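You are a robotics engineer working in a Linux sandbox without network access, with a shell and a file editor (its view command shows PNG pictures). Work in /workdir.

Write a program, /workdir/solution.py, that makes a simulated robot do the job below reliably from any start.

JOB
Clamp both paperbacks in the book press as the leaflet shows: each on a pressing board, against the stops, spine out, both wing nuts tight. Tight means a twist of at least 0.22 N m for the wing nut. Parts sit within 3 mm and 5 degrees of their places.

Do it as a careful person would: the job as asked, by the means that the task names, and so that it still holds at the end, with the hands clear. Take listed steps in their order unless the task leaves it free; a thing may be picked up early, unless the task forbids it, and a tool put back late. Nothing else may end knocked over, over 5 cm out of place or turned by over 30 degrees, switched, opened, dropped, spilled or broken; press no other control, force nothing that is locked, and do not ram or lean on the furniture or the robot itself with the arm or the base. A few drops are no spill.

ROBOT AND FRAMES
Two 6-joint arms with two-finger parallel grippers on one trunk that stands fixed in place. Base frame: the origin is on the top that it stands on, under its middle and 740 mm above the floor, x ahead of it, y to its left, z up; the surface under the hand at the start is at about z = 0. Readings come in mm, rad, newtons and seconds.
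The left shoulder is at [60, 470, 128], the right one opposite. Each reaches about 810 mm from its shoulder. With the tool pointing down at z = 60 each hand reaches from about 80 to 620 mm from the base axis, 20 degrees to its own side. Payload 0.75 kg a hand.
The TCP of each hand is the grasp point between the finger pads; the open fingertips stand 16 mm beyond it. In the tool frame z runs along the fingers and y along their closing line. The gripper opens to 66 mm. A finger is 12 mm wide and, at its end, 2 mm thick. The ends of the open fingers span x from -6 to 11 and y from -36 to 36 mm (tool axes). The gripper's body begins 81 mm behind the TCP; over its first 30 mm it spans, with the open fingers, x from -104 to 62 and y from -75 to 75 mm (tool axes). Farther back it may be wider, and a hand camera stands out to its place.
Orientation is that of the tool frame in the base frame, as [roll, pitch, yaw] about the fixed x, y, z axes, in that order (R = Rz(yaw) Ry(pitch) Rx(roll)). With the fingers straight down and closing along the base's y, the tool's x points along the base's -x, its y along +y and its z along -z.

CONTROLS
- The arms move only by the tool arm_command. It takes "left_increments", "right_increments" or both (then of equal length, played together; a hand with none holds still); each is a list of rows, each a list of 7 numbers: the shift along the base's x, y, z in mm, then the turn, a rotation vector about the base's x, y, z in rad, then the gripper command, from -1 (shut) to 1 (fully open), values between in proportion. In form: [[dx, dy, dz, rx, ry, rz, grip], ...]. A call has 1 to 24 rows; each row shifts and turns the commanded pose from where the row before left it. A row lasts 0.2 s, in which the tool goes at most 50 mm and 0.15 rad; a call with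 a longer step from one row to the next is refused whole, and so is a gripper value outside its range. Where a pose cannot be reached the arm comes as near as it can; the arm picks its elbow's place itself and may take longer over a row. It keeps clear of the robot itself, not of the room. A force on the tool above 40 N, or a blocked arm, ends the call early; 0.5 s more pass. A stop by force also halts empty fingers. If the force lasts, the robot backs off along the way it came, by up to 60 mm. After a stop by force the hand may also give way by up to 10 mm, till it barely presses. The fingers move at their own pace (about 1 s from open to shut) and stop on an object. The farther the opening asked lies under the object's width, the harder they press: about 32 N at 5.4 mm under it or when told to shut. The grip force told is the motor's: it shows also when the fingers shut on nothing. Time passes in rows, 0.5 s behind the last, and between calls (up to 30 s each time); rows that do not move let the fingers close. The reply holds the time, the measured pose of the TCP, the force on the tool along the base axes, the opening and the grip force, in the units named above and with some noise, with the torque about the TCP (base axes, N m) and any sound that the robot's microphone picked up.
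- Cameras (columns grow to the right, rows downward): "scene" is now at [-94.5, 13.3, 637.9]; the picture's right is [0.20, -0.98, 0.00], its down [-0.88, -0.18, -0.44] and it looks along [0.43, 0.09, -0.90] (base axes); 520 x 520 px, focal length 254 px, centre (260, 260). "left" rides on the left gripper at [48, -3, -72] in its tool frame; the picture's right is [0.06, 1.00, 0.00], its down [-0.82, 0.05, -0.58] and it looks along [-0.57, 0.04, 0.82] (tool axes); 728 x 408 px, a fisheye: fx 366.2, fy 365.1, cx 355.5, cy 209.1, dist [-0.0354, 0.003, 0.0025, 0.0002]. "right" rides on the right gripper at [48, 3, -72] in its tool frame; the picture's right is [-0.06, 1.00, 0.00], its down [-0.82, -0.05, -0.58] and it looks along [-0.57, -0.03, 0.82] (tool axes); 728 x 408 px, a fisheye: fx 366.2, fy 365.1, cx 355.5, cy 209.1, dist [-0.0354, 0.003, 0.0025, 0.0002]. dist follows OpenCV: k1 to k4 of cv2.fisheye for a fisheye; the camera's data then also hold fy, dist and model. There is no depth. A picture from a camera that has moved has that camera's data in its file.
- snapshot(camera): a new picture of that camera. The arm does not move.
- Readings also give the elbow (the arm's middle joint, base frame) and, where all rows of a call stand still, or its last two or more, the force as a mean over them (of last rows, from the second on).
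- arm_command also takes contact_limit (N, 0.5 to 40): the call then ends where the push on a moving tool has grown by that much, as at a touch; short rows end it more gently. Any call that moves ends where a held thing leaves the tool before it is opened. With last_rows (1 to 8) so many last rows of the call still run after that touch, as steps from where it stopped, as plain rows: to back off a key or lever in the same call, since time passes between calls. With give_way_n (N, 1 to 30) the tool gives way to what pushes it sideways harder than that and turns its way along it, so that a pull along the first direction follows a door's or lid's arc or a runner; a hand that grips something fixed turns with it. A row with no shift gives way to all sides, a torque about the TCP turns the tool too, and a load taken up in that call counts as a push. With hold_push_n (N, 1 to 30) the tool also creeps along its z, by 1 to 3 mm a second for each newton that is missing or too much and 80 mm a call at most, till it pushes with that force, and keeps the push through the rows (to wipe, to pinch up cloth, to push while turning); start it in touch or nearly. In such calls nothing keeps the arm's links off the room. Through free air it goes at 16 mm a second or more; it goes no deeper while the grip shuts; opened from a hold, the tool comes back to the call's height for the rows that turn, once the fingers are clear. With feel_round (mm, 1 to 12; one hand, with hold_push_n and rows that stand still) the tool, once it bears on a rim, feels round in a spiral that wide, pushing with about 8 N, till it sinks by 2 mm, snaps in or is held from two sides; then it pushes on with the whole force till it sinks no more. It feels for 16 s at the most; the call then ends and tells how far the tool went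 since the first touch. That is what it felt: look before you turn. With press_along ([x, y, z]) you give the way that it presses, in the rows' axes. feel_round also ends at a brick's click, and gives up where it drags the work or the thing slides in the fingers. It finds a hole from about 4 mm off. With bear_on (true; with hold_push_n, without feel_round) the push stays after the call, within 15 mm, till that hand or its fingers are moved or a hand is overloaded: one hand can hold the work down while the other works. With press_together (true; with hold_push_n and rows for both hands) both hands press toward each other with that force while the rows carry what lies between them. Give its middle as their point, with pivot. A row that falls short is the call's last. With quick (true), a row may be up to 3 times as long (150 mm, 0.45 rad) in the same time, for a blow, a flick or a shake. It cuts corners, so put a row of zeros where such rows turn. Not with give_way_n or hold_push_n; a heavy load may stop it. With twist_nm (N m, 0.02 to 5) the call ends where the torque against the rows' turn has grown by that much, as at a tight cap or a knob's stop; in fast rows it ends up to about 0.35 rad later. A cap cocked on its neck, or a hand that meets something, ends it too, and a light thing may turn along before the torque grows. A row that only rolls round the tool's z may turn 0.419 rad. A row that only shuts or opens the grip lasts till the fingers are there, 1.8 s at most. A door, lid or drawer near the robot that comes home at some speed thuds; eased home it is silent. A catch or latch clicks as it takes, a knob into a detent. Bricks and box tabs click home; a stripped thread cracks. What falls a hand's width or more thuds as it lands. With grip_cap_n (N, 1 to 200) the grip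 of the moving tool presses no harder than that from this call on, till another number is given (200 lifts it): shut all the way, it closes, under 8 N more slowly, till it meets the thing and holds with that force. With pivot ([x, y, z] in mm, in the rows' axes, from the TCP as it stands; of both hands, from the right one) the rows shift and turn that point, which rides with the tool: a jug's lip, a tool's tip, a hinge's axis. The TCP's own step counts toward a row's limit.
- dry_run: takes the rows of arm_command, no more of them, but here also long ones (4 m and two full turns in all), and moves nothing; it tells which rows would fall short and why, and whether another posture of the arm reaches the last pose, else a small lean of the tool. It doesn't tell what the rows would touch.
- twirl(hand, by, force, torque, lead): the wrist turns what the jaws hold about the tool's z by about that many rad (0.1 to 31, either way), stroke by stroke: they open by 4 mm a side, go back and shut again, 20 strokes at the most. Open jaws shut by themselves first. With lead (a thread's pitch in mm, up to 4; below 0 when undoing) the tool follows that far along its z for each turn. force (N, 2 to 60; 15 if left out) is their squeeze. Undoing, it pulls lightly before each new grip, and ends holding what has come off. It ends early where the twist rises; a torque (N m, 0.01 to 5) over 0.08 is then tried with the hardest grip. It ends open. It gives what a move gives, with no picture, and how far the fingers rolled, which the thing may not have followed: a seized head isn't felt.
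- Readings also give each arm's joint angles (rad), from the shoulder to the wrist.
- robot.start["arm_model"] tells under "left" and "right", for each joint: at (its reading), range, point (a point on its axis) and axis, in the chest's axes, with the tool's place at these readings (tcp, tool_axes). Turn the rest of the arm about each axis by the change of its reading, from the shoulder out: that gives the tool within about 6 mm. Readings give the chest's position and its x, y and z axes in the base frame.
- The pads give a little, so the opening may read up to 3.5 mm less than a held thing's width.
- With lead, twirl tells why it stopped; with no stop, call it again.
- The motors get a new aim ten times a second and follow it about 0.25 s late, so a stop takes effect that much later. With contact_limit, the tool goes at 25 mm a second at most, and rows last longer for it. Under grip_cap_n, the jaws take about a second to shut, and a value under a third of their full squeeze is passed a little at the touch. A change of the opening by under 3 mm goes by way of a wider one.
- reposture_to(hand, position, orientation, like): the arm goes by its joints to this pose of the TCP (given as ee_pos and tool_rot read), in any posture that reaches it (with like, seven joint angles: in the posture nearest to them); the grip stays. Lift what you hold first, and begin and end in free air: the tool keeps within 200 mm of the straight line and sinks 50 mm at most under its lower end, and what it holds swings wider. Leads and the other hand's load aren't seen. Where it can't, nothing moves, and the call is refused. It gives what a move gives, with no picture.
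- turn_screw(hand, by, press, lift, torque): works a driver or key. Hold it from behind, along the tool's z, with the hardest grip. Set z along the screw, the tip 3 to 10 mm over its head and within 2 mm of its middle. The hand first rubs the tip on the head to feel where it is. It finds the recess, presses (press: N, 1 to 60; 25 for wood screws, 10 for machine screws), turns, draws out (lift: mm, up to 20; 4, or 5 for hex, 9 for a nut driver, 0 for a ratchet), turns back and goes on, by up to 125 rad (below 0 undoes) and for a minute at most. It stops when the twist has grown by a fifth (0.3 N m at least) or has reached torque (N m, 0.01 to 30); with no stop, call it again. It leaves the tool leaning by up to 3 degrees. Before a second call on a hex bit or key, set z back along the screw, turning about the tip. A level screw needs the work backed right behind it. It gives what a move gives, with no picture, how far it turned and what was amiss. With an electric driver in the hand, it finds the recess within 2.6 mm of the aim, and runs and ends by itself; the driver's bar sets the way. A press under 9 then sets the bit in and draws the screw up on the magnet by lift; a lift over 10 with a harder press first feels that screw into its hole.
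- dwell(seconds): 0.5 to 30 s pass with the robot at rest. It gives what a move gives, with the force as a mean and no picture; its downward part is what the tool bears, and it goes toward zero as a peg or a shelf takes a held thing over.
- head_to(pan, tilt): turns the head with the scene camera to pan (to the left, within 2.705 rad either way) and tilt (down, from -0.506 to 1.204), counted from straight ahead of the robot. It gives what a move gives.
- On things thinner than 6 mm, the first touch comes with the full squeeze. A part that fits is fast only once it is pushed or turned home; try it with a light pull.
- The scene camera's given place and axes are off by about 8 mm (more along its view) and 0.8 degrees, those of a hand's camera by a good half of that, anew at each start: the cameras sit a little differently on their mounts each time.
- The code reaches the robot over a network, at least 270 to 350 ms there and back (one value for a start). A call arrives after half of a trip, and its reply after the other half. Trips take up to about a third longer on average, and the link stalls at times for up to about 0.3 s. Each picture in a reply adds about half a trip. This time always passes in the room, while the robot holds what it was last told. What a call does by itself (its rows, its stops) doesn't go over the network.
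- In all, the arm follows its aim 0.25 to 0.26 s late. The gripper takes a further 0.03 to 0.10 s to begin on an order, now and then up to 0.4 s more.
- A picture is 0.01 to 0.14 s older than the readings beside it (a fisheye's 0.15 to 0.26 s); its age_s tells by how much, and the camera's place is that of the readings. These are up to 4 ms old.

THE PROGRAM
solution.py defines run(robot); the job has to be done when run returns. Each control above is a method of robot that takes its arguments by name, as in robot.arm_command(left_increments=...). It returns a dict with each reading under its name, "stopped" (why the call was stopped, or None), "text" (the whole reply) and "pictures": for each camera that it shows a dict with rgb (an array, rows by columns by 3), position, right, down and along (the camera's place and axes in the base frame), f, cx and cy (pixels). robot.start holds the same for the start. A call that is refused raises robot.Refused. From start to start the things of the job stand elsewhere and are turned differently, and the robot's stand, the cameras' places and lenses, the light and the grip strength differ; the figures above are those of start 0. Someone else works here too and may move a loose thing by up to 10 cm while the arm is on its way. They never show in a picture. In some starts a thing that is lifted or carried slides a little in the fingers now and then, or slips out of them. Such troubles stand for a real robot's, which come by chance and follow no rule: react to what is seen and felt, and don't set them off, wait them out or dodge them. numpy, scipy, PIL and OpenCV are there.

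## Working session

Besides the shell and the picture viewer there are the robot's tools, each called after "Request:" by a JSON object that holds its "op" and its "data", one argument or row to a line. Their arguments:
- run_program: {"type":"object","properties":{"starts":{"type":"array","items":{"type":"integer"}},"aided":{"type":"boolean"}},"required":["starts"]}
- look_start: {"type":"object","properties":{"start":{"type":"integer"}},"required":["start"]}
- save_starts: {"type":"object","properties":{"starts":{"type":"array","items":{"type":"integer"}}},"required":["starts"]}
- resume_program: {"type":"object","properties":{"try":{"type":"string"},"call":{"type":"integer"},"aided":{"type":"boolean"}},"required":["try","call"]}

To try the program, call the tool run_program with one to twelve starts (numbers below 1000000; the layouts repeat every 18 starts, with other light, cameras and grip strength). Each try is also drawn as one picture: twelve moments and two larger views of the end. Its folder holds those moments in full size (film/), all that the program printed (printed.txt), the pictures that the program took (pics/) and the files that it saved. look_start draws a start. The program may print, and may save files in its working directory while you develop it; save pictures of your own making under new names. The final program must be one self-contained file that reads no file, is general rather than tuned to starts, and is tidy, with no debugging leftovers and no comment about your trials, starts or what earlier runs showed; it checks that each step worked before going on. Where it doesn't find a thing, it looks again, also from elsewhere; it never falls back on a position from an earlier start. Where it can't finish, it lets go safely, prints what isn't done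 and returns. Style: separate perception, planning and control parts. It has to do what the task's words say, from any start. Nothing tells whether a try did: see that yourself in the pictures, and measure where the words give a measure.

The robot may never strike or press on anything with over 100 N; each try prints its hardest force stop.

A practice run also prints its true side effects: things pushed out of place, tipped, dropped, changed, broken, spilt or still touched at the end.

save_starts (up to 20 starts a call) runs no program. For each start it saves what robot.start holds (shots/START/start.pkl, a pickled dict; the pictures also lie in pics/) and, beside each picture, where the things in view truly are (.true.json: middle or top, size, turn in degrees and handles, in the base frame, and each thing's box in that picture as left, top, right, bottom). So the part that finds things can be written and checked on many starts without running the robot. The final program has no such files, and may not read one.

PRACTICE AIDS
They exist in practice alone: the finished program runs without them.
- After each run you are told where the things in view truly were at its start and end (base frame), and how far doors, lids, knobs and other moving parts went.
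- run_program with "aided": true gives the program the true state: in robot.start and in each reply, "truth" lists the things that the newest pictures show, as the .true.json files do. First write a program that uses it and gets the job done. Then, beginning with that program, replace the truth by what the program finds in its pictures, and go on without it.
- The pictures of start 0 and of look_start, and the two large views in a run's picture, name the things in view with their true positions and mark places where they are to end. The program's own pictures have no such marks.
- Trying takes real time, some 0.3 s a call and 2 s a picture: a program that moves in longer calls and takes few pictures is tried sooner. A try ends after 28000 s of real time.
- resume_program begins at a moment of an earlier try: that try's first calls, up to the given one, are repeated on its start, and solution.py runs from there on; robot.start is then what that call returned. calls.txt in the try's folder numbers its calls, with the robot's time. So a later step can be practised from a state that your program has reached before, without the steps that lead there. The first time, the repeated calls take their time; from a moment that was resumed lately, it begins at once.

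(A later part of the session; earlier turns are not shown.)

View /tmp/m.jpg

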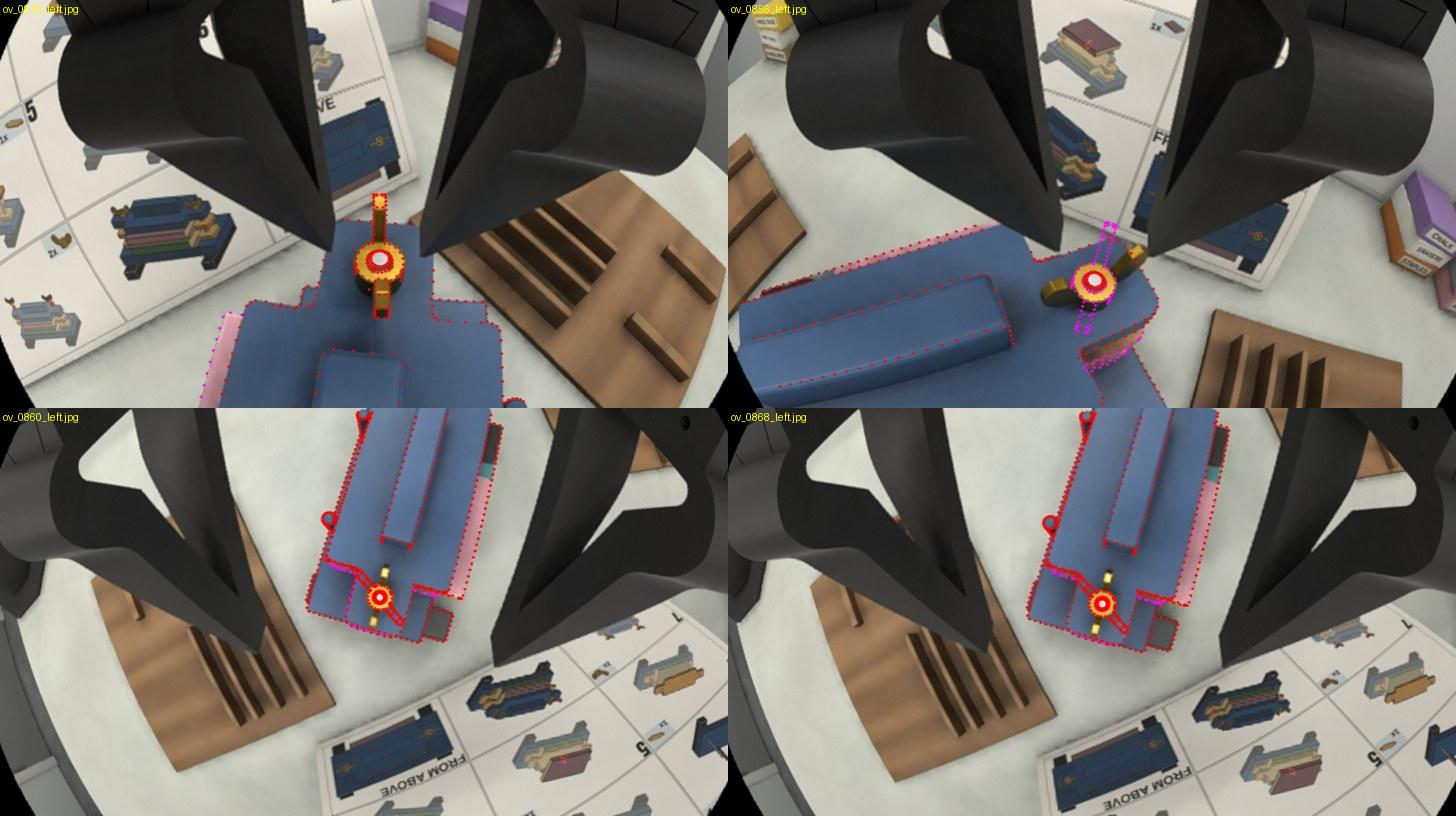

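```bash
cd /workdir && for d in runs/028_start*; do echo "== $d"; grep -E "TURN.*limit 0\.4" $d/log.txt | awk '{printf "%s n%s %s lean%s lim%.2f %s lv%s |", $1,$3,$4,$6,$8,$9,$11; for(i=NF-5;i<=NF;i++) printf " %s",$i; print ""}' | cut -c1-150; done
```

```text
== runs/028_start56
[694] n1 left lean0 lim0.48 True lv120.1 | 51:0.25 52:0.31 53:0.46 54:0.50 42:-0.01 31:-0.06
[719] n0 left lean0 lim0.48 True lv120.2 | 65:0.45 66:0.46 67:0.48 68:0.55 57:0.04 46:-0.02
[731] n0 left lean0 lim0.43 True lv120.1 | 41:0.10 46:0.10 51:0.15 54:0.54 43:0.04 32:-0.04
[745] n1 left lean0 lim0.43 True lv120.0 | 46:0.04 51:0.07 55:0.31 56:0.36 57:0.47 36:-0.05
== runs/028_start57
[748] n1 left lean4 lim0.48 True lv120.1 | 64:0.39 65:0.42 66:0.44 68:0.40 68:0.49 48:-0.04
[772] n0 left lean0 lim0.48 True lv120.1 | 64:0.44 66:0.41 67:0.46 68:0.49 56:0.00 45:-0.01
[785] n1 left lean4 lim0.43 True lv120.1 | 41:0.06 46:0.11 51:0.19 52:0.14 56:0.52 35:-0.05
[796] n0 left lean0 lim0.43 True lv120.0 | 42:0.00 46:0.09 51:0.16 54:0.57 43:-0.02 32:-0.04
== runs/028_start59
[748] n0 left lean4 lim0.48 True lv120.7 | 10.5] 41:0.02 46:0.01 51:0.17 54:0.52 33:-0.04
[773] n1 left lean16 lim0.48 True lv120.3 | 67:0.44 69:0.43 70:0.45 71:0.48 72:0.55 51:-0.09
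[786] n0 left lean4 lim0.43 True lv120.6 | 50:0.26 51:0.29 52:0.43 53:0.58 39:0.02 28:-0.02
[797] n1 left lean16 lim0.43 True lv120.3 | 13.6] 42:-0.01 47:0.07 52:0.01 54:0.46 34:0.01
== runs/028_start61
[667] n1 left lean0 lim0.48 False lv120.8 | 42:0.10 46:0.08 50:0.24 52:0.18 52:0.02 29:0.04
[683] n1 left lean0 lim0.48 True lv120.7 | 51:0.30 52:0.32 53:0.45 54:0.49 45:0.03 35:-0.05
[695] n0 left lean0 lim0.48 False lv120.2 | 42:0.02 47:0.04 51:0.17 56:0.31 57:0.05 34:-0.01
[711] n0 left lean0 lim0.48 True lv120.1 | 55:0.11 60:0.21 61:0.38 62:0.50 52:-0.03 42:-0.01
[724] n1 left lean0 lim0.43 True lv120.7 | 46:0.11 50:0.24 51:0.40 52:0.48 40:0.02 29:0.01
[737] n0 left lean0 lim0.43 True lv120.3 | 47:0.06 51:0.23 52:0.35 52:0.47 41:0.01 30:-0.04
== runs/028_start62
[816] n1 left lean0 lim0.48 True lv120.3 | 60:0.39 61:0.44 62:0.47 63:0.49 52:-0.02 42:0.01
[854] n0 left lean8 lim0.48 False lv119.7 | 159:0.01 164:0.02 169:0.04 174:0.03 178:0.03 156:-0.00
== runs/028_start63
[648] n1 left lean0 lim0.48 True lv120.7 | 60:0.38 61:0.36 62:0.35 63:0.37 64:0.49 43:-0.02
[671] n0 right lean0 lim0.48 True lv119.8 | 66:0.38 67:0.41 68:0.43 69:0.44 70:0.50 49:-0.01
[685] n1 left lean0 lim0.43 True lv120.4 | 46:0.08 50:0.22 51:0.30 52:0.42 53:0.49 32:-0.01
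[699] n0 right lean0 lim0.43 True lv119.9 | 42:-0.02 47:0.03 51:0.04 56:0.30 56:0.44 35:-0.03
== runs/028_start64
[774] n1 left lean0 lim0.48 True lv120.1 | 62:0.43 64:0.42 64:0.47 66:0.48 54:0.02 44:-0.01
[791] n0 left lean0 lim0.48 True lv120.2 | 55:0.41 56:0.41 57:0.45 59:0.51 47:0.06 36:-0.00
[804] n0 left lean0 lim0.43 True lv120.4 | 51:0.19 52:0.25 53:0.39 53:0.54 42:0.02 31:0.01
[818] n1 left lean0 lim0.43 True lv120.3 | 46:0.21 47:0.15 52:0.33 52:0.44 40:0.04 29:-0.02
== runs/028_start65
[787] n0 left lean0 lim0.48 True lv122.3 | 46:0.13 51:0.12 54:0.46 55:0.54 44:0.05 33:-0.01
[810] n1 left lean4 lim0.48 True lv120.4 | 61:0.39 62:0.40 64:0.47 65:0.51 53:0.01 42:-0.00
[823] n0 left lean0 lim0.43 True lv122.2 | 51:0.19 52:0.19 52:0.29 53:0.39 54:0.53 34:-0.06
[835] n1 left lean4 lim0.43 True lv120.3 | 51:0.21 52:0.25 52:0.38 53:0.43 42:0.05 30:-0.01
== runs/028_start66
[734] n1 left lean4 lim0.48 True lv120.4 | 56:0.40 57:0.39 58:0.43 59:0.46 60:0.49 39:-0.04
[756] n0 left lean0 lim0.48 True lv120.3 | 60:0.42 61:0.42 62:0.44 63:0.51 51:0.04 41:-0.03
[768] n1 left lean4 lim0.43 True lv120.5 | 46:0.06 50:0.28 51:0.34 52:0.44 40:0.02 30:0.01
[782] n0 left lean0 lim0.43 True lv120.6 | 51:0.20 52:0.26 53:0.35 54:0.51 42:0.04 31:-0.02
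== runs/028_start67
[759] n1 left lean0 lim0.48 True lv120.3 | 60:0.42 61:0.46 62:0.44 63:0.49 55:-0.02 44:-0.01
[779] n0 left lean0 lim0.48 True lv120.6 | 56:0.42 57:0.44 58:0.44 59:0.48 48:0.04 37:0.01
[791] n0 left lean0 lim0.43 True lv120.7 | 8.7] 41:0.01 46:0.05 51:0.12 55:0.45 34:-0.08
[802] n1 left lean0 lim0.43 True lv120.3 | 42:0.02 46:0.05 50:0.23 51:0.43 52:0.44 31:-0.03
== runs/028_start70
[696] n1 left lean0 lim0.48 True lv120.6 | 47:0.07 51:0.26 52:0.37 52:0.51 41:-0.00 30:-0.02
[726] n0 left lean0 lim0.48 True lv120.3 | 68:0.37 69:0.44 71:0.47 72:0.50 63:0.01 51:-0.02
[740] n0 left lean0 lim0.43 True lv120.2 | 51:0.18 52:0.25 53:0.38 54:0.48 41:0.03 31:-0.00
[753] n1 left lean0 lim0.43 True lv120.0 | 42:0.05 47:0.04 51:0.11 55:0.32 56:0.52 35:-0.03
== runs/028_start71
```

```bash
cd /workdir && for d in runs/028_start*; do echo "== ${d#runs/} $(grep -E 'PUSH|SEATED' $d/log.txt | sed -E 's/^\[ *[0-9]+\] //; s/PUSHED [-0-9.]+ True/->/; s/PUSH /P/; s/ +/ /g' | tr '\n' ' ' | cut -c1-520)"; done; grep -h "PRINT Trouble" runs/028_start6[14]/log.txt | cut -c1-160
```

```text
== 028_start56 P0 2.0 [ 4.6 -21. 0.4] -> [ 5.8 -0.2 -0.2] P1.0 0.0 [ 5.8 -0.2 -0.2] -> [ 0.4 -0.5 0. ] SEATED [ 0.4 -0.5 0. ] P0 2.0 [ 0.2 -21.4 0.6] -> [ 1.4 -0.6 0.2] SEATED [ 1.4 -0.6 0.2] 
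== 028_start57 P0 2.0 [ -0. -18.3 -1.4] -> [-1.6 -1.3 0.4] SEATED [-1.6 -1.3 0.4] P0 2.0 [ 1.7 -20.8 -0.7] -> [-0. -0.7 0.1] SEATED [-0. -0.7 0.1] 
== 028_start59 P0 2.0 [ -2.6 -16.6 -0.4] -> [-2. -1.3 -0.2] P-1.0 0.0 [-2. -1.3 -0.2] -> [-1.7 -0.5 0. ] SEATED [-1.7 -0.5 0. ] P0 2.0 [ -3. -18.7 -0.4] -> [-3.5 -1. 0.1] P-1.0 0.0 [-3.5 -1. 0.1] -> [-0.2 -0.3 -0.2] SEATED [-0.2 -0.3 -0.2] 
== 028_start61 P0 2.0 [ -0.7 -15.9 3. ] -> [ 0. -1. 0.7] SEATED [ 0. -1. 0.7] P0 2.0 [ 0.3 -13.3 -0.6] -> [ 0.1 -0.2 -0.1] SEATED [ 0.1 -0.2 -0.1] 
== 028_start62 P0 2.0 [ -1.3 -18.8 -0.2] -> [-2.4 -1.6 0.3] P-1.0 0.0 [-2.4 -1.6 0.3] -> [ 1.3 -0.4 0.1] SEATED [ 1.3 -0.4 0.1] P0 2.0 [ -3.6 -19.5 -0.7] -> [-3.6 -1.6 0.5] P-1.0 0.0 [-3.6 -1.6 0.5] -> [-0.4 -0.8 0.1] SEATED [-0.4 -0.8 0.1] 
== 028_start63 P0 2.0 [ -0.6 -21.9 0.1] -> [-2.2 -0.3 -0.4] P-1.0 0.0 [-2.2 -0.3 -0.4] -> [-1.1 -0.3 0.1] SEATED [-1.1 -0.3 0.1] P0 2.0 [ 6. -21.5 1.3] -> [ 5. -0.8 -0.3] P1.0 0.0 [ 5. -0.8 -0.3] -> [-1.4 -0.4 0.1] SEATED [-1.4 -0.4 0.1] 
== 028_start64 P0 2.0 [ -0.7 -18.9 -1.5] -> [-0.3 -0.5 0.2] SEATED [-0.3 -0.5 0.2] P0 2.0 [ -4.1 -18.5 3.6] -> [-1.8 -1. -0.2] SEATED [-1.8 -1. -0.2] 
== 028_start65 P0 2.0 [ -2. -16.1 -0.3] -> [-2.4 -1.6 0.3] P-1.0 0.0 [-2.4 -1.6 0.3] -> [-2.6 -0.9 0.4] P-1.0 1.8 [-2.6 -0.9 0.4] -> [-0. -0.5 0.1] SEATED [-0. -0.5 0.1] P0 2.0 [ -0.8 -17.7 -1.6] -> [-1.9 -0.9 0.1] P-1.0 0.0 [-1.9 -0.9 0.1] -> [-0.1 -0.7 0.2] SEATED [-0.1 -0.7 0.2] 
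== 028_start66 P0 2.0 [ -0.7 -14.4 0.5] -> [-1.1 -1.3 -0.1] SEATED [-1.1 -1.3 -0.1] P0 2.0 [ -0. -20.4 -1.1] -> [-0.4 -0.9 -0.2] SEATED [-0.4 -0.9 -0.2] 
== 028_start67 P0 2.0 [ 2.3 -19.3 0.4] -> [ 1.4 -0.8 0.5] SEATED [ 1.4 -0.8 0.5] P0 2.0 [ 0.6 -21.3 1.1] -> [ 3.6 -3. -0.5] P1.0 0.0 [ 3.6 -3. -0.5] -> [-1.8 -1.5 -0.1] SEATED [-1.8 -1.5 -0.1] 
== 028_start70 P0 2.0 [ -2.4 -22.3 0.1] -> [-2. -1.1 -0.2] P-1.0 0.0 [-2. -1.1 -0.2] -> [-0.6 -0.4 0.2] SEATED [-0.6 -0.4 0.2] P0 2.0 [ 6.4 -19. -0. ] -> [ 2.8 -0.7 -0.2] P1.0 0.0 [ 2.8 -0.7 -0.2] -> [ 0.6 -0.3 0. ] SEATED [ 0.6 -0.3 0. ] 
== 028_start71 P0 2.0 [ 4.3 -18.1 0.7] -> [ 3.7 -1.4 -0.2] P1.0 0.0 [ 3.7 -1.4 -0.2] -> [-1.1 -0.9 0.1] SEATED [-1.1 -0.9 0.1] 
[278] PRINT Trouble: the right hand was stopped in row 8 (right hand): the held thing left the tool; the commanded pose is now the measured one.
[ 41] PRINT Trouble: the left hand was stopped in row 9 (left hand): the held thing left the tool; the commanded pose is now the measured one.
[ 63] PRINT Trouble: the left hand was stopped in row 9 (left hand): the held thing left the tool; the commanded pose is now the measured one.
```

```bash
cd /workdir && cat src/b_parts.py; cat dev/dbg.py
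```

```text
# ============================================================================
# The things of the job and the robot's hand, each in its own frame
# ============================================================================

class Shape:
    """Edge samples to match with pictures, and boxes that stand for the solid.

    A row of edges holds a point, the tangent, the normals of the two faces, whether
    the edge shows only as an outline, and whether it borders the shape's colour.
    Of a glossy shape only the outline is sure to show.
    """

    def __init__(self, colour=None, step=5.0, glossy=False):
        self.colour, self.step, self.glossy = colour, step, glossy
        self.edges, self.boxes = np.zeros((0, 14)), np.zeros((0, 2, 3))

    def line(self, a, b, one, other, smooth=False, tinted=True):
        a, b = np.array(a, float), np.array(b, float)
        count = max(1, round(np.linalg.norm(b - a) / self.step))
        points = a + np.outer((np.arange(count) + 0.5) / count, b - a)
        rest = np.tile([*unit(b - a), *one, *other, smooth, tinted], (count, 1))
        self.edges = np.vstack([self.edges, np.hstack([points, rest])])

    def border(self, a, b, face, outward, tinted=True):
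        """An edge that is an outline from wherever the face is seen."""
        self.line(a, b, face, 0.1 * np.asarray(outward) - face, tinted=tinted)

    def prism(self, outline, low, high, frame=np.eye(4), tinted=True, foot=True):
        up = frame[:3, 2]
        bottom, top = (carry(frame, [(x, y, z) for x, y in outline]) for z in (low, high))
        sides = np.cross(unit(top - np.roll(top, 1, axis=0)), up)
        for i in range(len(outline)):
            self.line(top[i - 1], top[i], up, sides[i], tinted=tinted)
            if foot:
                self.line(bottom[i - 1], bottom[i], -up, sides[i], tinted=tinted)
            corner = np.cross(sides[i - 1], sides[i]) @ up
            if corner > 0:
                self.line(bottom[i - 1], top[i - 1], sides[i - 1], sides[i], corner < 0.55, tinted)

    def solid(self, one, other):
        self.boxes = np.vstack([self.boxes, [np.sort([one, other], axis=0)]])

    def block(self, one, other, **options):
        (x0, y0, z0), (x1, y1, z1) = np.sort([one, other], axis=0)
        self.prism([(x0, y0), (x1, y0), (x1, y1), (x0, y1)], z0, z1, **options)
        self.solid(one, other)

    def rod(self, x, y, radius, low, high, **options):
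        self.prism(circle(x, y, radius), low, high, **options)
        for a, b in ((0.92, 0.38), (0.38, 0.92), (0.7, 0.7)):
            self.solid((x - a * radius, y - b * radius, low), (x + a * radius, y + b * radius, high))

    def hole(self, x, y, radius, height, facing=Z):
        rim = circle(x, y, radius)
        for i in range(len(rim)):
            self.line((*rim[i - 1], height), (*rim[i], height), facing, facing, tinted=False)

    def hull(self):
        """Points along the edges of the boxes."""
        points = []
        for low, high in self.boxes:
            ticks = [np.linspace(a, b, int((b - a) / 14) + 2) for a, b in zip(low, high)]
            grid = np.array(list(itertools.product(*ticks)))
            points.append(grid[(np.isclose(grid, low) | np.isclose(grid, high)).sum(1) >= 2])
        return np.vstack(points)

    def bounds(self):
        return np.array([self.boxes[:, 0].min(0), self.boxes[:, 1].max(0)])


def circle(x, y, radius, count=20):
    angles = np.arange(count) * 2 * np.pi / count
    return np.column_stack([x + radius * 1.008 * np.cos(angles), y + radius * 1.008 * np.sin(angles)])


def rounded(corners, radii):
    """The outline through right-angled corners, each rounded off."""
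    corners, outline = np.array(corners, float), []
    for i, (corner, radius) in enumerate(zip(corners, radii)):
        back, ahead = unit(corners[i - 1] - corner), unit(corners[(i + 1) % len(corners)] - corner)
        outline += [corner + radius * (back * (1 - np.sin(t)) + ahead * (1 - np.cos(t)))
                    for t in np.linspace(0, np.pi / 2, 4)]
    return outline


STUD_X, STUD_TOP, THREAD_END, STOP_Y, BED = 90.0, 134.0, 102.0, 47.0, 50.0
BOARD_THICK, PLATEN_THICK, BOOK_LENGTH, BOOK_WIDTH = 9.0, 16.0, 148.0, 105.0
BOOK_THICK = {"green": 20.0, "pink": 17.0}
HANDLE_TOP, NUT_SPAN, PITCH, THREAD_START = 42.0, 43.0, 1.25, 128.0
FINGERTIP = 16.0


def press_shape():
    """The origin is on the table between the studs; y points to the stops."""
    shape = Shape("blue")
    shape.block((-120.2, -44, 23.7), (120.2, 62, BED - 1.7))
    for side in (-1, 1):
        shape.block((side * 86.5, -70, 0), (side * 115, 70, 23.7), tinted=False)
        shape.rod(side * STUD_X, 0, 3.9, BED, STUD_TOP - 1, tinted=False, foot=False)
        shape.hole(side * STUD_X, 0, 3, STUD_TOP)
        shape.rod(side * 45, STOP_Y + 5, 4.8, BED, 111, foot=False)
    return shape


def eared_shape(colour, thickness):
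    """A plate with an ear at each end and a hole in each ear; the origin is under its middle."""
    shape = Shape(colour)
    half = [(76, -44), (76, -20), (116, -20), (116, 20), (76, 20), (76, 44)]
    shape.prism(rounded(half + [(-x, -y) for x, y in half], (4, 3, 8, 8, 3, 4) * 2), 0, thickness)
    shape.solid((-75, -43, 0), (75, 43, thickness))
    shape.solid((-114, -19, 0), (114, 19, thickness))
    for side in (-1, 1):
        shape.hole(side * STUD_X, 0, 4.7, thickness)
        shape.hole(side * STUD_X, 0, 4.7, 0, -Z)
    return shape


def platen_shape():
    shape = eared_shape("blue", PLATEN_THICK)
    shape.block((-54.5, -9.7, PLATEN_THICK), (54.5, 9.7, HANDLE_TOP), foot=False, tinted=False)
    return shape


def book_shape(colour):
    """The origin is in the middle; the spine faces -y and the front cover +z."""
    shape = Shape(colour)
    half = np.array([BOOK_LENGTH, BOOK_WIDTH, BOOK_THICK[colour]]) / 2
    shape.block(-half, half)
    return shape


def nut_shape():
    """The origin is under the hub; the wings stand along x."""
    shape = Shape("brass", 1.8, glossy=True)
    shape.rod(0, 0, 7.95, 0, 11.6)
    shape.hole(0, 0, 4.25, 11.6)
    shape.hole(0, 0, 4.25, 0, -Z)
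    wing = [(7.8, 2.9), (16.1, 6.0), (21.5, 14.3), (21.5, 21.2), (18.3, 24), (13.3, 24), (7.8, 11.7)]
    for side in (-1, 1):
        shape.prism(wing, -2, 2, from_axes(side * X, Z, -side * Y, 0 * Z))
        shape.solid((side * 12.5, -2, 13), (side * 21, 2, 22))
        shape.solid((side * 7, -2, 6), (side * 16, 2, 13))
    return shape


RACK_SLOTS = {"green": (-85, 55), "pink": (-29.5, 55)}


def rack_shape():
    """The parts holder: a plate with ribs on either side of each book, and two rails."""
    shape = Shape("wood")
    shape.prism([(-120, -140), (120, -140), (120, 140), (-120, 140)], 0, 8)
    shape.solid((-120, -140, 0), (120, 140, 5))
    for (colour, (x, y)), side in itertools.product(RACK_SLOTS.items(), (-1, 1)):
        middle = x + side * (BOOK_THICK[colour] / 2 + 4)
        shape.block((middle - 2.5, y - 60, 8), (middle + 2.5, y + 60, 30), tinted=False, foot=False)
    for side in (-1, 1):
        shape.block((side * 45.5, -127, 8), (side * 54.5, -49, 22), tinted=False, foot=False)
    return shape


def leaflet_shape():
    """A sheet that leans back on its stand and faces -y."""
    shape = Shape()
    for low in range(0, 265, 38):
        shape.solid((-210, low / 2 - 100, low), (210, 96, low + 38))
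    return shape


def leaflet_marks(across, up):
    """Points on the leaflet that lie so far from the middle of each of its nine drawings."""
    cells = [(x + across, y + up, 0) for x in (-135, 0, 135) for y in (46, 129, 212)]
    return carry(shift(0, -96, 0) @ turn(63 * DEG * X), cells)


MOUNTS = {"left": from_twist([47.3, -2.8, -71.1, -0.4901, -0.4617, 1.4598]),
          "right": from_twist([47.6, 2.9, -72.1, -0.4691, -0.4980, 1.5748])}
FINGER = np.array([(7.29, 0.53, 16.0), (-2.61, 0.53, 16.0), (-24.26, 6.29, -46.2), (7.29, 2.91, 16.0),
                   (15.72, 21.12, -26.2), (17.6, 25.4, -37.2), (25, 26.4, -45.2), (27, 26.4, -56), (22, 6.3, -60),
                   (-30, 7, -70), (-24, 27, -60)])
FINGER_ENDS, FINGER_TAPERS = FINGER[[1, 0]] * (1, 0, 1), (19 * DEG, 11 * DEG)


def on_finger(points, gap, side):
    return (np.asarray(points) + gap / 2 * Y) * (1, side, 1)


def fingers_shape(gap):
    """The outline of the fingers as the hand's own camera sees it, in the tool frame."""
    shape = Shape("finger", 2.0)
    for side in (-1, 1):
        corners = on_finger(FINGER, gap, side)
        for a, b, outward in ((0, 1, Z), (1, 2, -side * Y), (0, 3, Z), (3, 4, side * Y), (4, 5, side * Y)):
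            shape.border(corners[a], corners[b], unit(MOUNTS["left"][:3, 3] - corners[a]), outward)
        window = on_finger([(7.76, 6.88, -39.2), (9.15, 6.88, -44.4), (19.14, 6.88, -54.7)], gap, side)
        for a, b in zip(window, window[1:]):
            shape.border(a, b, unit(MOUNTS["left"][:3, 3] - a), Z, tinted=False)
    return shape


@functools.cache
def hand_shape(gap):
    """The room that a hand takes, in the tool frame."""
    shape = Shape()
    steps = (16, 10, 2, -8, -20, -36, -81)
    for side, (front, back) in itertools.product((-1, 1), zip(steps, steps[1:])):
        depth = min(FINGERTIP - back, 60)
        shape.solid(*on_finger([(-3 - 0.35 * depth, 0, back), (7.5 + 0.2 * depth, 3 + 0.44 * depth, front)], gap, side))
    shape.solid((-40, -75, -125), (40, 75, -81))
    shape.solid((-104, -30, -150), (62, 30, -81))
    shape.solid((34, -22, -81), (62, 22, -62))
    shape.solid((-36, -36, -235), (36, 36, -111))
    return shape


@functools.cache
def limb_shape(length, half_width=36.0):
    shape = Shape()
    shape.solid((4 - half_width, -half_width, -30), (half_width - 4, half_width, length + 20))
    return shape


def body_shape(shoulders):
    """The camera's mast and the feet of the arms, in the base frame."""
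    shape = Shape()
    shape.solid((-46, -46, 0), (46, 46, 45))
    shape.solid((-40, -24, 45), (24, 24, 720))
    for x, y, z in shoulders:
        shape.rod(x, y, 100, 0, z + 20)
    return shape


import time,pickle
np.set_printoptions(suppress=True,precision=1,linewidth=190)
_log=open('log.txt','w');_t0=time.time();_S={}
def log(*a):
    print('[%3d]'%_S.get('n',0),*a,file=_log);_log.flush()
def tw(T): return to_twist(T)*[1,1,1,1/DEG,1/DEG,1/DEG]
_call=Link.call
def _c(self,control,**k):
    r=_call(self,control,**k);_S['n']=_S.get('n',0)+1;_S['link']=self
    if r.get('stopped'): log('STOPPED',control,r['stopped'])
    for w in('thud','click','crack','sound'):
        if w in r.get('text',''): log('SOUND',[l for l in r['text'].split('\n') if w in l]);break
    if r.get('truth'): _S.setdefault('truth',{}).update({n:[t for t in r['truth'] if t['name']==n] for n in{t['name'] for t in r['truth']}})
    return r
Link.call=_c
def truth(name):
    return [(t['centre'],t['yaw'],t['tilt']) for t in _S.get('truth',{}).get(name,[])]
_pic=Eyes.picture
def _p(self,name,**k):
    p=_pic(self,name,**k);p.n=_S['n'];p.k=_S['k']=_S.get('k',0)+1;p.over=p.data['rgb'][:,:,::-1].copy();return p
Eyes.picture=_p
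def _draw(p,shape,T,col,screens=()):
    s=Sighting(p,shape,T,screens)
    for x in s.pixels[s.clear]: cv2.circle(p.over,tuple((x*8).round().astype(int)),6,col,-1,cv2.LINE_AA,3)
    cv2.imwrite('ov_%04d_%s.jpg'%(p.n,p.name),p.over[::-1,::-1] if p.name!='scene' else p.over,[1,88])
_match=match
def match(picture,shape,expected,cov,screens=()):
    f=_match(picture,shape,expected,cov,screens)
    if _S.get('record'):
        with open('matches.pkl','ab') as o: pickle.dump(dict(n=picture.n,k=picture.k,name=picture.name,clear=np.packbits(picture.clear>0),white=_S['job'].eyes.white[picture.name],what=_S.get('what'),colour=shape.colour,expected=expected,cov=cov,screens=[(a.boxes,b) for a,b in screens],pose=f.pose,share=f.share,count=f.count,contrast=f.contrast),o)
    _S.setdefault('fits',[]).append(f);return f
_see=Eyes.see
def _s(self,p,thing,**k):
    _S['what']=thing.name;w=self.world;rel=w.relation(p.name,p,thing);P0=w.pose(thing);_S['fits']=[];sc=self.screens(p,[thing]);cov=w.covariance.copy()
    f=_see(self,p,thing,**k);g=f or _S['fits'][0]
    c2=w.covariance;w.covariance=cov;chi=w.weigh(g,rel)[2];w.covariance=c2
    _draw(p,thing.shape,g.pose,(0,0,255) if f else (255,0,255),sc)
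    _S['what']=None;P=w.pose(thing);mid=shift(thing.shape.bounds.mean(0))
    log(' see',p.name,thing.name,'OK' if f else 'FAIL',' '.join('(%d %.2f %.2f)'%(x.count,x.share,x.contrast) for x in _S['fits']),'chi %.0f'%chi,'d',tw(inverse(rel[0]@mid)@g.pose@mid),'at',(P@mid)[:3,3],'yaw %.1f'%(yaw_of(P)/DEG),'up',P[:3,2]/DEG,('held %s'%tw(_S['job'].grasps[w.holder(thing)].pose@w.values[thing]) if w.holder(thing) else ''))
    return f
Eyes.see=_s
def state(h,goal=None,tag=''):
    d=h.drive;P=h.pose
    log(tag,h.name,'at',P[:3,3],('err %s %s'%(P[:3,3]-goal[:3,3],rotation_of(P@inverse(goal))/DEG) if goal is not None else ''),'F',d.read('contact_force'),'T',np.array2string(d.read('torque'),precision=2),'gap',d.gap,d.read('grasp_force'))
def calib(w):
    for h in HANDS: log(h,'off',w.values[h,'offsets']/DEG,'sd',np.sqrt(np.diag(w.covariance)[w.slots[h,'offsets']])/DEG,'mount',tw(inverse(MOUNTS[h])@w.values[h,'mount']),'slack',tw(w.values[h,'slack']))
    log('scene',tw(w.values['scene']))

_leg=Planner.next_leg
def _l(self,thing,targets,between=()):
    t=time.process_time();r=_leg(self,thing,targets,between)
    log('PLAN',thing.name,'places',len(between),'%.1fs'%(time.process_time()-t),r and (r.hand,'grasp',[i for i,g in enumerate(thing.grasps) if g is r.grasp],'final' if r.final else 'via',tw(r.stop.poses[0])))
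    return r
Planner.next_leg=_l
def everything(j): return [j.press,j.leaflet]+j.boards+j.books+[j.platen]+j.nuts+[j.rack,j.clutter]
def save(j,tag):
    E=everything(j);k=lambda x:E.index(x) if isinstance(x,Thing) else x;w=j.world
    d=dict(values={k(a):v for a,v in w.values.items()},slots={k(a):v for a,v in w.slots.items()},cov=w.covariance,carrier={k(a):k(b) for a,b in w.carrier.items()},last=w.last,
      drives={h:(x.aim,x.sag,x.opening,x.lead) for h,x in w.drives.items()},readings={a:v for a,v in j.link.readings.items() if a!='truth'},white=j.eyes.white,pixels={k(a):v for a,v in j.eyes.pixels.items()},grasps={h:tuple(g) for h,g in j.grasps.items()},clutter=j.clutter.shape.boxes,n=_S['n'],extra=_S.get('extra'))
    pickle.dump(d,open('%s.pkl'%tag,'wb'));log('SAVED',tag,'call',_S['n'])
def load(robot,path):
    d=pickle.load(open(path,'rb'))
    class R:
        start={**d['readings'],**{k:v for k,v in robot.start.items() if k!='pictures'},'pictures':pickle.load(open('/workdir/shots/0/start.pkl','rb'))['pictures']}
        def __getattr__(s,n): return getattr(robot,n)
    j=Job(R());E=everything(j);k=lambda x:E[x] if isinstance(x,int) else x;w=j.world
    w.values={k(a):v for a,v in d['values'].items()};w.slots={k(a):v for a,v in d['slots'].items()};w.covariance=d['cov'];w.carrier={k(a):k(b) for a,b in d['carrier'].items()};w.last=d['last']
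    for h,x in w.drives.items():
        x.aim,x.sag,x.opening,x.lead=d['drives'][h];log(h,'joint diff',(x.joints-np.array(d['readings'][h+'_joint angles'])[x.arm.used]*x.arm.signs)*1000)
    j.clutter.shape.boxes=d.get('clutter',j.clutter.shape.boxes);j.eyes.white=d['white'];j.eyes.pixels={k(a):v for a,v in d['pixels'].items()};j.grasps={h:Grasp(*g) for h,g in d['grasps'].items()};_S['n']=d['n'];_S['job']=j;_S['extra']=d.get('extra')
    return j

_follow=Drive.follow
def _fo(self,path,touching=False,**k):
    q0=self.joints;r=_follow(self,path,touching,**k)
    if _S.get('record'):
        with open('drive.pkl','ab') as o: pickle.dump(dict(n=_S['n'],hand=self.hand,q0=q0,goal=np.array(path[-1]),before=np.array(path[max(-2,-len(path))]),q=self.joints,aim=self.aim,sag=self.sag,touching=touching,F=self.read('contact_force'),T=self.read('torque'),tool=self.arm.tool(self.joints),screws=self.arm.screws(self.joints),held=getattr(_S['job'].world.held(self.hand),'name',None)),o)
    return r
Drive.follow=_fo

import traceback
_print=print
def print(*a,**k):
    _print(*a,**k)
    if 'file' not in k: log('PRINT',*a)
def _wrap(cls,name,before=None,after=None):
    f=getattr(cls,name)
    @functools.wraps(f)
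    def g(self,*a,**k):
        if before: before(self,*a,**k)
        r=f(self,*a,**k)
        if after: after(self,r,*a,**k)
        return r
    setattr(cls,name,g)
def _ch(j,r,hand,*a,**k):
    t=j.world.held(hand.name);state(hand,None,'hold')
    if np.hypot(*j.in_press(t)[:2,3])<160: log('   in press',t.name,tw(j.in_press(t)),'holes %s'%j.holes(t)[:,2] if t in j.boards+[j.platen] else '')
_wrap(Job,'check_hold',after=_ch)
_wrap(Job,'inspect',after=lambda j,r,h,t:log('INSPECT',t.name,r,tw(j.in_press(t))))
_wrap(Job,'push_book',before=lambda j,b,h,s,e:log('PUSH',s,'%.1f'%e,j.misfit(b,h)/(1,1,DEG)),after=lambda j,r,b,h,s,e:log('PUSHED',s,r,j.misfit(b,h)/(1,1,DEG)))
_wrap(Job,'seat_book',after=lambda j,r,b,h:log('SEATED',j.misfit(b,h)/(1,1,DEG)))
_wrap(Job,'get_clear',before=lambda j,h:state(h,None,'CLEAR'))
_wrap(Job,'calibrate',after=lambda j,r:calib(j.world))
_wrap(Job,'scan',after=lambda j,r,*a:log('SCAN',[(t.name[:5],list(map(round,j.middle_of(t))),round(yaw_of(j.world.pose(t))/DEG)) for t in j.world.things if t not in j.world.carrier and t is not j.clutter]))
_wrap(Planner,'turner',after=lambda p,r,n:_S.__setitem__('turner',r))
def _rn(j,h,n):
    _S['rolls']=[];_S['j6']=h.drive.joints[5];_S['off']=(inverse(j.world.pose(n))@h.pose@shift(16*Z))[:3,3]
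_wrap(Job,'reach_nut',after=_rn)
_wrap(Drive,'roll',after=lambda d,r,a,*x,**k:_S.setdefault('rolls',[]).append('%.0f:%.2f'%((d.joints[5]-_S.get('j6',0))/DEG,d.twist)))
_wrap(Job,'turn_nut',after=lambda j,r,n,limit=None:log('TURN',j.nuts.index(n),_S['turner'][0],'lean %.0f'%(np.linalg.norm(_S['turner'][1])/DEG),'limit',limit,r,'level %.1f'%j.nut_level(n),'off',_S['off'],' '.join(_S['rolls'])))
def _at(j,step):
    _S['job']=j;_S['step']=_S.get('step',-1)+1;log('STEP',_S['step'],getattr(step,'func',step).__name__,'t',j.link.readings['time_s'],'cpu %.0f'%time.process_time())
    if _S['step']: save(j,'step%d'%_S['step'])
_wrap(Job,'attempt',before=_at)
_run=run
def run(robot):
    _S['step']=-1;_S['n']=0;_S['record']=type(robot).__name__!='Mock'
    try: _run(robot)
    except Exception: print(traceback.format_exc()[-700:])
def resume(robot,path,step):
    j=load(robot,path);steps=j.steps()[step:];_S['step']=step-1
    try:
        while steps and j.attempt(steps[0][1]): steps.pop(0)
        j.leave();print('left',len(steps))
    except Exception: print(traceback.format_exc()[-700:])
_wrap(Job,'examine',after=lambda j,r,kind,*a:log('EXAMINE',[(t.name[:5],list(map(round,j.middle_of(t))),round(yaw_of(j.world.pose(t))/DEG),round(j.world.pose(t)[2,2],2)) for t in kind if t in j.world.values]))
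```

```bash
cd /workdir && cat src/a_geom.py src/d_kin.py; cat dev/r1.py dev/ed.py; cat mock.sh; sed -n 1,200p dev/mock.py
```

```text
import collections
import contextlib
import functools
import itertools

import cv2
import numpy as np
from scipy.spatial.transform import Rotation

DEG = np.pi / 180
X, Y, Z = np.eye(3)
HANDS = ("left", "right")


# ============================================================================
# Geometry: poses are 4 x 4 matrices, lengths mm, angles rad
# ============================================================================

def shift(*vector):
    pose = np.eye(4)
    pose[:3, 3] = vector[0] if len(vector) == 1 else vector
    return pose


def turn(rotation_vector, about=(0, 0, 0)):
    pose = np.eye(4)
    pose[:3, :3] = cv2.Rodrigues(np.array(rotation_vector, float))[0]
    pose[:3, 3] = about - pose[:3, :3] @ about
    return pose


def from_axes(x, y, z, origin):
    pose = np.eye(4)
    pose[:3] = np.column_stack([x, y, z, origin])
    return pose


def inverse(pose):
    result = np.eye(4)
    result[:3, :3] = pose[:3, :3].T
    result[:3, 3] = -pose[:3, :3].T @ pose[:3, 3]
    return result


def carry(pose, points):
    return np.asarray(points, float) @ pose[:3, :3].T + pose[:3, 3]


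def rotation_of(pose):
    return Rotation.from_matrix(pose[:3, :3]).as_rotvec()


def from_twist(twist):
    return shift(twist[:3]) @ turn(twist[3:])


def to_twist(pose):
    return np.concatenate([pose[:3, 3], rotation_of(pose)])


def adjoint(pose):
    """Matrix that takes a twist from a pose's own frame to its parent's."""
    result = np.zeros((6, 6))
    result[:3, :3] = result[3:, 3:] = pose[:3, :3]
    result[:3, 3:] = np.cross(pose[:3, 3], pose[:3, :3].T).T
    return result


def spread(mm, degrees, frame=None):
    """Covariance of a twist with these deviations along and about a frame's axes."""
    sigma = np.concatenate([np.broadcast_to(mm, 3), np.broadcast_to(degrees, 3) * DEG])
    root = np.diag(sigma) if frame is None else adjoint(frame) * sigma
    return root @ root.T


def unit(vectors):
    vectors = np.asarray(vectors, float)
    return vectors / np.maximum(np.linalg.norm(vectors, axis=-1, keepdims=True), 1e-9)


def wrap(angle, period=2 * np.pi):
    return (angle + period / 2) % period - period / 2


def yaw_of(pose):
    return np.arctan2(pose[1, 0], pose[0, 0])


def flat(x, y, z, yaw):
    return shift(x, y, z) @ turn(yaw * Z)


def levelled(pose, height=None):
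    return flat(pose[0, 3], pose[1, 3], pose[2, 3] if height is None else height, yaw_of(pose))


def angle_between(a, b):
    return np.arccos(np.clip(unit(a) @ unit(b), -1, 1))


def blend(a, b, share):
    """The pose that share of the straight way from a to b."""
    pose = turn(share * rotation_of(b @ inverse(a))) @ a
    pose[:3, 3] = (1 - share) * a[:3, 3] + share * b[:3, 3]
    return pose


def separation(a, b):
    """Distance and angle between two poses."""
    return np.linalg.norm(a[:3, 3] - b[:3, 3]), np.linalg.norm(rotation_of(a @ inverse(b)))


def pointing(origin, closing, along):
    """The tool pose whose fingers point along one direction and close along another."""
    return from_axes(np.cross(closing, along), closing, along, origin)


class Kinematics:
    """Closed-form model of one arm, taken from the robot's own description of it.

    Its joint angles are the readings with their signs made alike for both arms.
    """

    def __init__(self, model, chest):
        self.used = [i for i, axis in enumerate(model["axis"]) if any(axis)]
        frame, axes, points = shift(chest), [], []
        for i in self.used:
            axis, point = unit(model["axis"][i]), np.array(model["point"][i])
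            axes.append(frame[:3, :3] @ axis)
            points.append(carry(frame, point))
            frame = frame @ turn(-model["at"][i] * axis, point)
        tool = frame @ from_axes(*model["tool_axes"], model["tcp"])
        self.signs = np.sign(np.sum(axes, axis=1))
        self.limits = np.sort(np.array(model["range"])[self.used] * self.signs[:, None])
        self.shoulder = points[1]
        self.upper = (points[2] - points[1]) * (1, 0, 1)
        self.fore = np.linalg.norm(points[4] - points[2])
        self.hand = np.linalg.norm(tool[:3, 3] - points[4])
        self.flange = np.round(tool[:3, :3])
        self.span, self.crook = np.linalg.norm(self.upper) + self.fore, np.arctan2(self.upper[0], self.upper[2])

    def frames(self, joints):
        """Poses of the six links, each with its origin on its joint, and of the tool."""
        frame, result = shift(self.shoulder), []
        offsets = (0 * Z, 0 * Z, self.upper, 0 * Z, self.fore * Z, 0 * Z)
        for angle, axis, offset in zip(joints, (Z, Y, Y, Z, Y, Z), offsets):
            frame = frame @ shift(offset) @ turn(angle * axis)
            result.append(frame)
        return result + [frame @ from_axes(*self.flange.T, self.hand * Z)]

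    def tool(self, joints):
        return self.frames(joints)[-1]

    def links(self, joints, half_width):
        """The solids of the upper arm, the forearm and the wrist."""
        frames = self.frames(joints)
        poses, lengths = (frames[1] @ turn(self.crook * Y), frames[2], frames[4]), (self.span - self.fore, self.fore, self.hand - 140)
        return [(limb_shape(length, half_width), pose) for length, pose in zip(lengths, poses)]

    def screws(self, joints):
        """Base-frame twists of the tool for a unit turn of each joint, as columns."""
        return np.column_stack([adjoint(frame)[:, column] for frame, column in zip(self.frames(joints), (5, 4, 4, 5, 4, 5))])

    def solve(self, poses):
        """Elbow-up joint angles for one pose or many, and the reach that is left over."""
        poses = np.asarray(poses)
        arm = poses[..., :3, 3] - self.hand * poses[..., :3, 2] - self.shoulder
        radius, length = np.hypot(arm[..., 0], arm[..., 1]), np.linalg.norm(arm, axis=-1)
        upper = np.linalg.norm(self.upper)
        bend = np.arccos(np.clip((length ** 2 - upper ** 2 - self.fore ** 2) / (2 * upper * self.fore), -1, 1))
        rise = np.arctan2(radius, arm[..., 2]) - np.arctan2(self.fore * np.sin(bend), upper + self.fore * np.cos(bend))
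        heading = np.arctan2(arm[..., 1], arm[..., 0])
        forearm = Rotation.from_euler("ZY", np.stack([heading, rise + bend], -1)).as_matrix()
        wrist = np.swapaxes(forearm, -1, -2) @ poses[..., :3, :3] @ self.flange.T
        joints = np.stack([heading, rise - self.crook, bend + self.crook,
                           np.arctan2(wrist[..., 1, 2], wrist[..., 0, 2]),
                           np.arccos(np.clip(wrist[..., 2, 2], -1, 1)),
                           np.arctan2(wrist[..., 2, 1], -wrist[..., 2, 0])], -1)
        return joints, self.span - length

    def room(self, joints):
        """The least distance of any joint from its end stops."""
        return np.minimum(joints - self.limits[:, 0], self.limits[:, 1] - joints).min(-1)

    def can_follow(self, path):
        """Whether a path of joint angles has no jump, meets no end stop and never has the elbow straight."""
        return np.abs(np.diff(path, axis=0)).max() < 0.3 and self.room(path).min() > 0 and path[:, 2].min() > self.crook + 0.1


__name__='x'
exec(open('/workdir/dev/plan_test.py').read());exec(open('/workdir/dev/rd.py').read());exec(open('/workdir/dev/mock_extra.py').read())
def state_at(run,step,n):
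    R='/workdir/runs/'+run
    class Rb: start={**pickle.load(open('/workdir/shots/%d/start.pkl'%(int(run.split('start')[1])%18),'rb')),**pickle.load(open(R+'/step%d.pkl'%step,'rb'))['readings']}
    j=load(Rb(),R+'/step%d.pkl'%step);D=rd(R+'/drive.pkl')
    for h,d in j.world.drives.items():
        q=[x for x in D if x['hand']==h and x['n']<=n][-1]['q'];j.link.readings[h+'_joint angles']=list(np.insert(q*d.arm.signs,2,0))
    return j
def sub(path,*pairs):
    s=open(path).read()
    for a,b in zip(pairs[::2],pairs[1::2]):
        assert s.count(a)==1,(path,a,s.count(a));s=s.replace(a,b)
    open(path,'w').write(s)
def between(path,a,b,new):
    s=open(path).read();i=s.index(a);j=s.index(b,i) if b else len(s);open(path,'w').write(s[:i]+new+s[j:])
#!/bin/bash
export OMP_NUM_THREADS=1 OPENBLAS_NUM_THREADS=1
(python /workdir/dev/mock.py 0 1 2 3 4 5 6 7 8 > /tmp/a.txt 2>&1 & python /workdir/dev/mock.py 9 10 11 12 13 14 15 16 17 > /tmp/b.txt 2>&1; wait); cat /tmp/a.txt /tmp/b.txt
import sys;args=sys.argv[1:];__name__='x'
exec(open('/workdir/dev/plan_test.py').read())
VERB=args and args[0]=='-v'
def log(*a):
    if VERB: _print(*a)
    elif a[0]=='PLAN' and a[-1]: _print(a[1][:2]+':'+a[-1][0][0].upper()+str(a[-1][2]),end=' ')
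    elif a[0]=='TURN' and _S.get('lt')!=(a[1],a[3]) and a[5] is None: _S['lt']=(a[1],a[3]);_print(a[2][0],a[3],end=' ')
if VERB: args=args[1:]
class Mock:
    Refused=Exception
    def __init__(s,k):
        s.start=pickle.load(open(f'/workdir/shots/{k}/start.pkl','rb'));s.r={a:b for a,b in s.start.items() if a!='pictures'};s.k=k;s.rows=0;s.calls=0
        s.arm={h:Kinematics(s.r['arm_model'][h],s.r['chest position']) for h in HANDS}
        s.T={h:s.arm[h].tool(np.array(s.r[h+'_joint angles'])[s.arm[h].used]*s.arm[h].signs) for h in HANDS}
    def arm_command(s,**k):
        s.calls+=1
        for h in HANDS:
            rows=k.get(h+'_increments',[]);assert len(rows)<=24
            for r in rows:
                s.rows+=1;assert np.linalg.norm(r[:3])<=50 and np.linalg.norm(r[3:6])<=.419,r
                T=turn(r[3:6])@s.T[h];T[:3,3]=s.T[h][:3,3]+r[:3];s.T[h]=T
                q,sp=s.arm[h].solve(T)
                if (sp<0 or s.arm[h].room(q)<0) and not hasattr(s,'said'): s.said=1;print('  OUT OF REACH',h,sp,q,[f.name for f in traceback.extract_stack()][-9:])
                s.r[h+'_joint angles']=list(np.insert(q*s.arm[h].signs,2,0));g=33*(r[6]+1)
                if g<1:
                    j=_S['job'];w=j.world;th=w.held(h)
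                    g=j.grasps[h].width if th else min([(np.dot((1,60),separation(w.pose(t)@x.pose,T)),x.width) for t in w.things for x in t.grasps])[1]
                s.r[h+'_finger_gap']=g
            if rows:
                j=_S['job'];tz=0;T=s.T[h]
                for n in j.nuts:
                    if n in j.stack and separation(j.world.pose(n),T)[0]<38 and j.nut_level(n)<121.9 and rows[0][3:6]@T[:3,2]>0: tz=.5
                s.r[h+'_torque']=list(-tz*T[:3,2])
        return dict(s.r)
    def reposture_to(s,**k): return dict(s.r)
    def head_to(s,**k): return dict(s.r)
    def dwell(s,**k): return dict(s.r)
    def snapshot(s,camera): s.calls+=1;return dict(stopped=None,pictures=s.start['pictures'])
Drive.BAND=Drive.BAND*1e-6
class FP:
    def __init__(s,n): s.name=n;s.given_pose=np.eye(4)
Eyes.picture=lambda s,n,**k:(s.link.call('snapshot',camera=n),FP(n))[1];Eyes.see=lambda s,p,t,**k:True;Eyes.check_fingers=lambda s,h:True
def _f(s,p,things,floors=None):
    j=_S['job'];E=everything(j)
    for t in things:
        if t not in s.world.values: s.world.place(t,_S['w0'].values[_S['E0'][E.index(t)]],1,1);s.pixels[t]=15 if p.name=='scene' and t in j.nuts else 99
Eyes.find=_f
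def find_leaflet(p,c): return _S['w0'].values[_S['E0'][1]]
def save(*a):pass
if os.path.exists('/workdir/dev/mock_extra.py'): exec(open('/workdir/dev/mock_extra.py').read())
for k in map(int,args):
    j0,bare=make(k);_S['w0']=j0.world;_S['E0']=everything(j0);Eyes.bare_table=lambda s,p,m:bare;clutter_shape=lambda *a:j0.clutter.shape
    m=Mock(k);t=time.time();run(m);print('start',k,'calls',m.calls,'rows',m.rows,'%.0fs'%(time.time()-t),flush=True)
```

```bash
cd /workdir && for f in runs/02[4578]_start*/log.txt; do grep -n -A1 -E "PRINT Trouble.*(left the tool|slipped)" $f | grep -v "^--" | paste - - | sed -E "s/: the held thing left.*measured one//; s/PRINT Trouble: the//" | cut -c1-170 | sed "s|^|${f:5:11} |"; done; cat dev/plan_test.py dev/mock_extra.py | cut -c1-220
```

```text
024_start21 25:[ 44]  left hand was stopped in row 9 (left hand).	26-[ 44] CLEAR left at [328.7 211.7 116.8]  F [ 2.  -2.1  5.1] T [0.17 0.36 0.01] gap 0.1 25.9
025_start34 70:[ 83]  right hand was stopped in row 9 (right hand).	71-[ 83] CLEAR left at [265.7 496.4 304.6]  F [-0.3 -0.7  0.9] T [0.06 0.04 0.03] gap 55.7 0.0
025_start34 94:[105]  right hand was stopped in row 9 (right hand).	95-[105] CLEAR left at [266.  496.4 305.3]  F [0.5 0.  0.8] T [-0.01  0.01 -0.02] gap 55.7 0.0
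027_start47 675:[798]  left hand was stopped in row 9 (left hand).	676-[798] CLEAR left at [  78.7 -122.1   44.2]  F [-2.1  9.  -1.7] T [-0.31 -0.15  0.15] gap 0.3 17.1
028_start61 323:[278]  right hand was stopped in row 8 (right hand).	324-[278] CLEAR left at [265.1 499.4 307.8]  F [-2.1 -0.5 -4.1] T [ 0.08 -0.3   0.03] gap 50.5 0.0
028_start64 22:[ 41]  left hand was stopped in row 9 (left hand).	23-[ 41] CLEAR left at [365.9 398.6  68.8]  F [ 2.9  0.4 -0.5] T [-0.07  0.05  0.05] gap 0.2 21.9
028_start64 40:[ 63]  left hand was stopped in row 9 (left hand).	41-[ 63] CLEAR left at [331.4 353.5 195. ]  F [ 0.8 -0.2  5.6] T [ 0.12  0.38 -0.01] gap 0.0 22.0
028_start71 204:[183]  left hand was stopped in row 7 (left hand).	205-[183] CLEAR left at [237.3  31.5 119. ]  F [-2.9  6.  -2. ] T [-0.42 -0.12 -0.03] gap 0.0 14.1
import os,sys;os.makedirs('/tmp/w',exist_ok=True);os.chdir('/tmp/w')
import json,glob
src=open('/workdir/solution.py').read();exec(src)
def log(*a):pass
def layout(s):
    T={}
    for f in glob.glob(f'/workdir/shots/{s}/pics/*.true.json'):
        for t in json.load(open(f))['things']: T[(t['name'],tuple(t['centre']))]=t
    return list(T.values())
def truepose(t):
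    x,y,z=t['centre'];n=t['name'];a=t['yaw']*DEG
    if 'paperback' in n: return flat(x,y,z-.5,a-np.pi/2)@STANDING
    T=flat(x,y,z,a)
    if n=='wing nut' and t['tilt']>30: T=T@turn(t['tilt']*DEG*X)
    return T@shift(0,0,-t['size'][2]/2)
def make(s):
    class R: start=pickle.load(open(f'/workdir/shots/{s}/start.pkl','rb'))
    j=Job(R());w=j.world;L=layout(s);by=lambda n:[t for t in L if t['name']==n]
    for n,ths in(('press base',[j.press]),('pressing board',j.boards),('green paperback',j.books[:1]),('pink paperback',j.books[1:]),('press platen',[j.platen]),('wing nut',j.nuts),('book press leaflet',[j.leaflet])):
        for t,th in zip(by(n),ths): w.place(th,truepose(t),1,1)
    if j.leaflet not in w.values: w.place(j.leaflet,flat(540 if s==6 else 630,100,0,-np.pi/2),1,1)
    h=by('press parts holder')[0];w.place(j.rack,flat(*h['centre'][:2],0,h['yaw']*DEG),1,1)
    wall=675 if s in(0,14) else 725;end=-385 if s in(0,5,17) else -435 if s in(6,9) else -335
    for a,b in(((wall-95,end-60,0),(740,end+55,105)),((wall-125,end-200,0),(740,end-60,105)),((wall-95,420,0),(740,530,105)),((wall-125,530,0),(740,670,105))): j.clutter.shape.solid(a,b)
    w.place(j.clutter,np.eye(4),1,1)
    boxes=[(inverse(flat(*t['centre'],t['yaw']*DEG)),np.array(t['size'][:2])/2+18) for t in L if t['name'] in('press base','press parts holder','board rest','book press leaflet','press platen')]
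    def bare(p):
        ok=(np.hypot(p[...,0],p[...,1])>66)&((p[...,0]>0)|(abs(p[...,1])>70))&(p[...,0]>-80)
        for T,h in boxes: ok&=(np.abs(carry(T,p)[...,:2])>h).any(-1)
        return ok
    return j,bare
_route=Router.route
def _r(s,hand,goal,**k):
    r=_route(s,hand,goal,**k)
    if r is None:
        d=s.world.drives[hand];end=s.world.joints_for(hand,goal)[0];print(' start',d.joints/DEG,'end',end/DEG,goal[:3,3])
        obs=s.obstacles(beside=hand);names=[t.name for t in s.world.things if not s.world.holder(t)]+['hand','fore','mast']
        for h in(0,260,380):
            up,down=np.vstack(s.way_out(hand,s.world.tool(hand),h,130)),np.vstack(s.way_out(hand,goal,h,130))[::-1];path=np.vstack([up,np.linspace(up[-1],down[0],30),down]);o=''
            for q in path[::4]:
                L=s.limbs(hand,q,d.gap,s.load(hand));c=[(clearance(*l,*ob),i,n) for i,l in enumerate(L) for ob,n in zip(obs,names)]+[(lowest(*l)-25,i,'floor') for i,l in enumerate(L)]
                c=min(c);o+=' %d:%d%s'%(c[0],c[1],c[2][:3]) if c[0]<26 else ' .'
            print('  ',h,'jump %.2f %.2f'%(np.abs(np.diff(up,axis=0)).max(),np.abs(np.diff(down,axis=0)).max()),o)
    return r
Router.route=_r
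```

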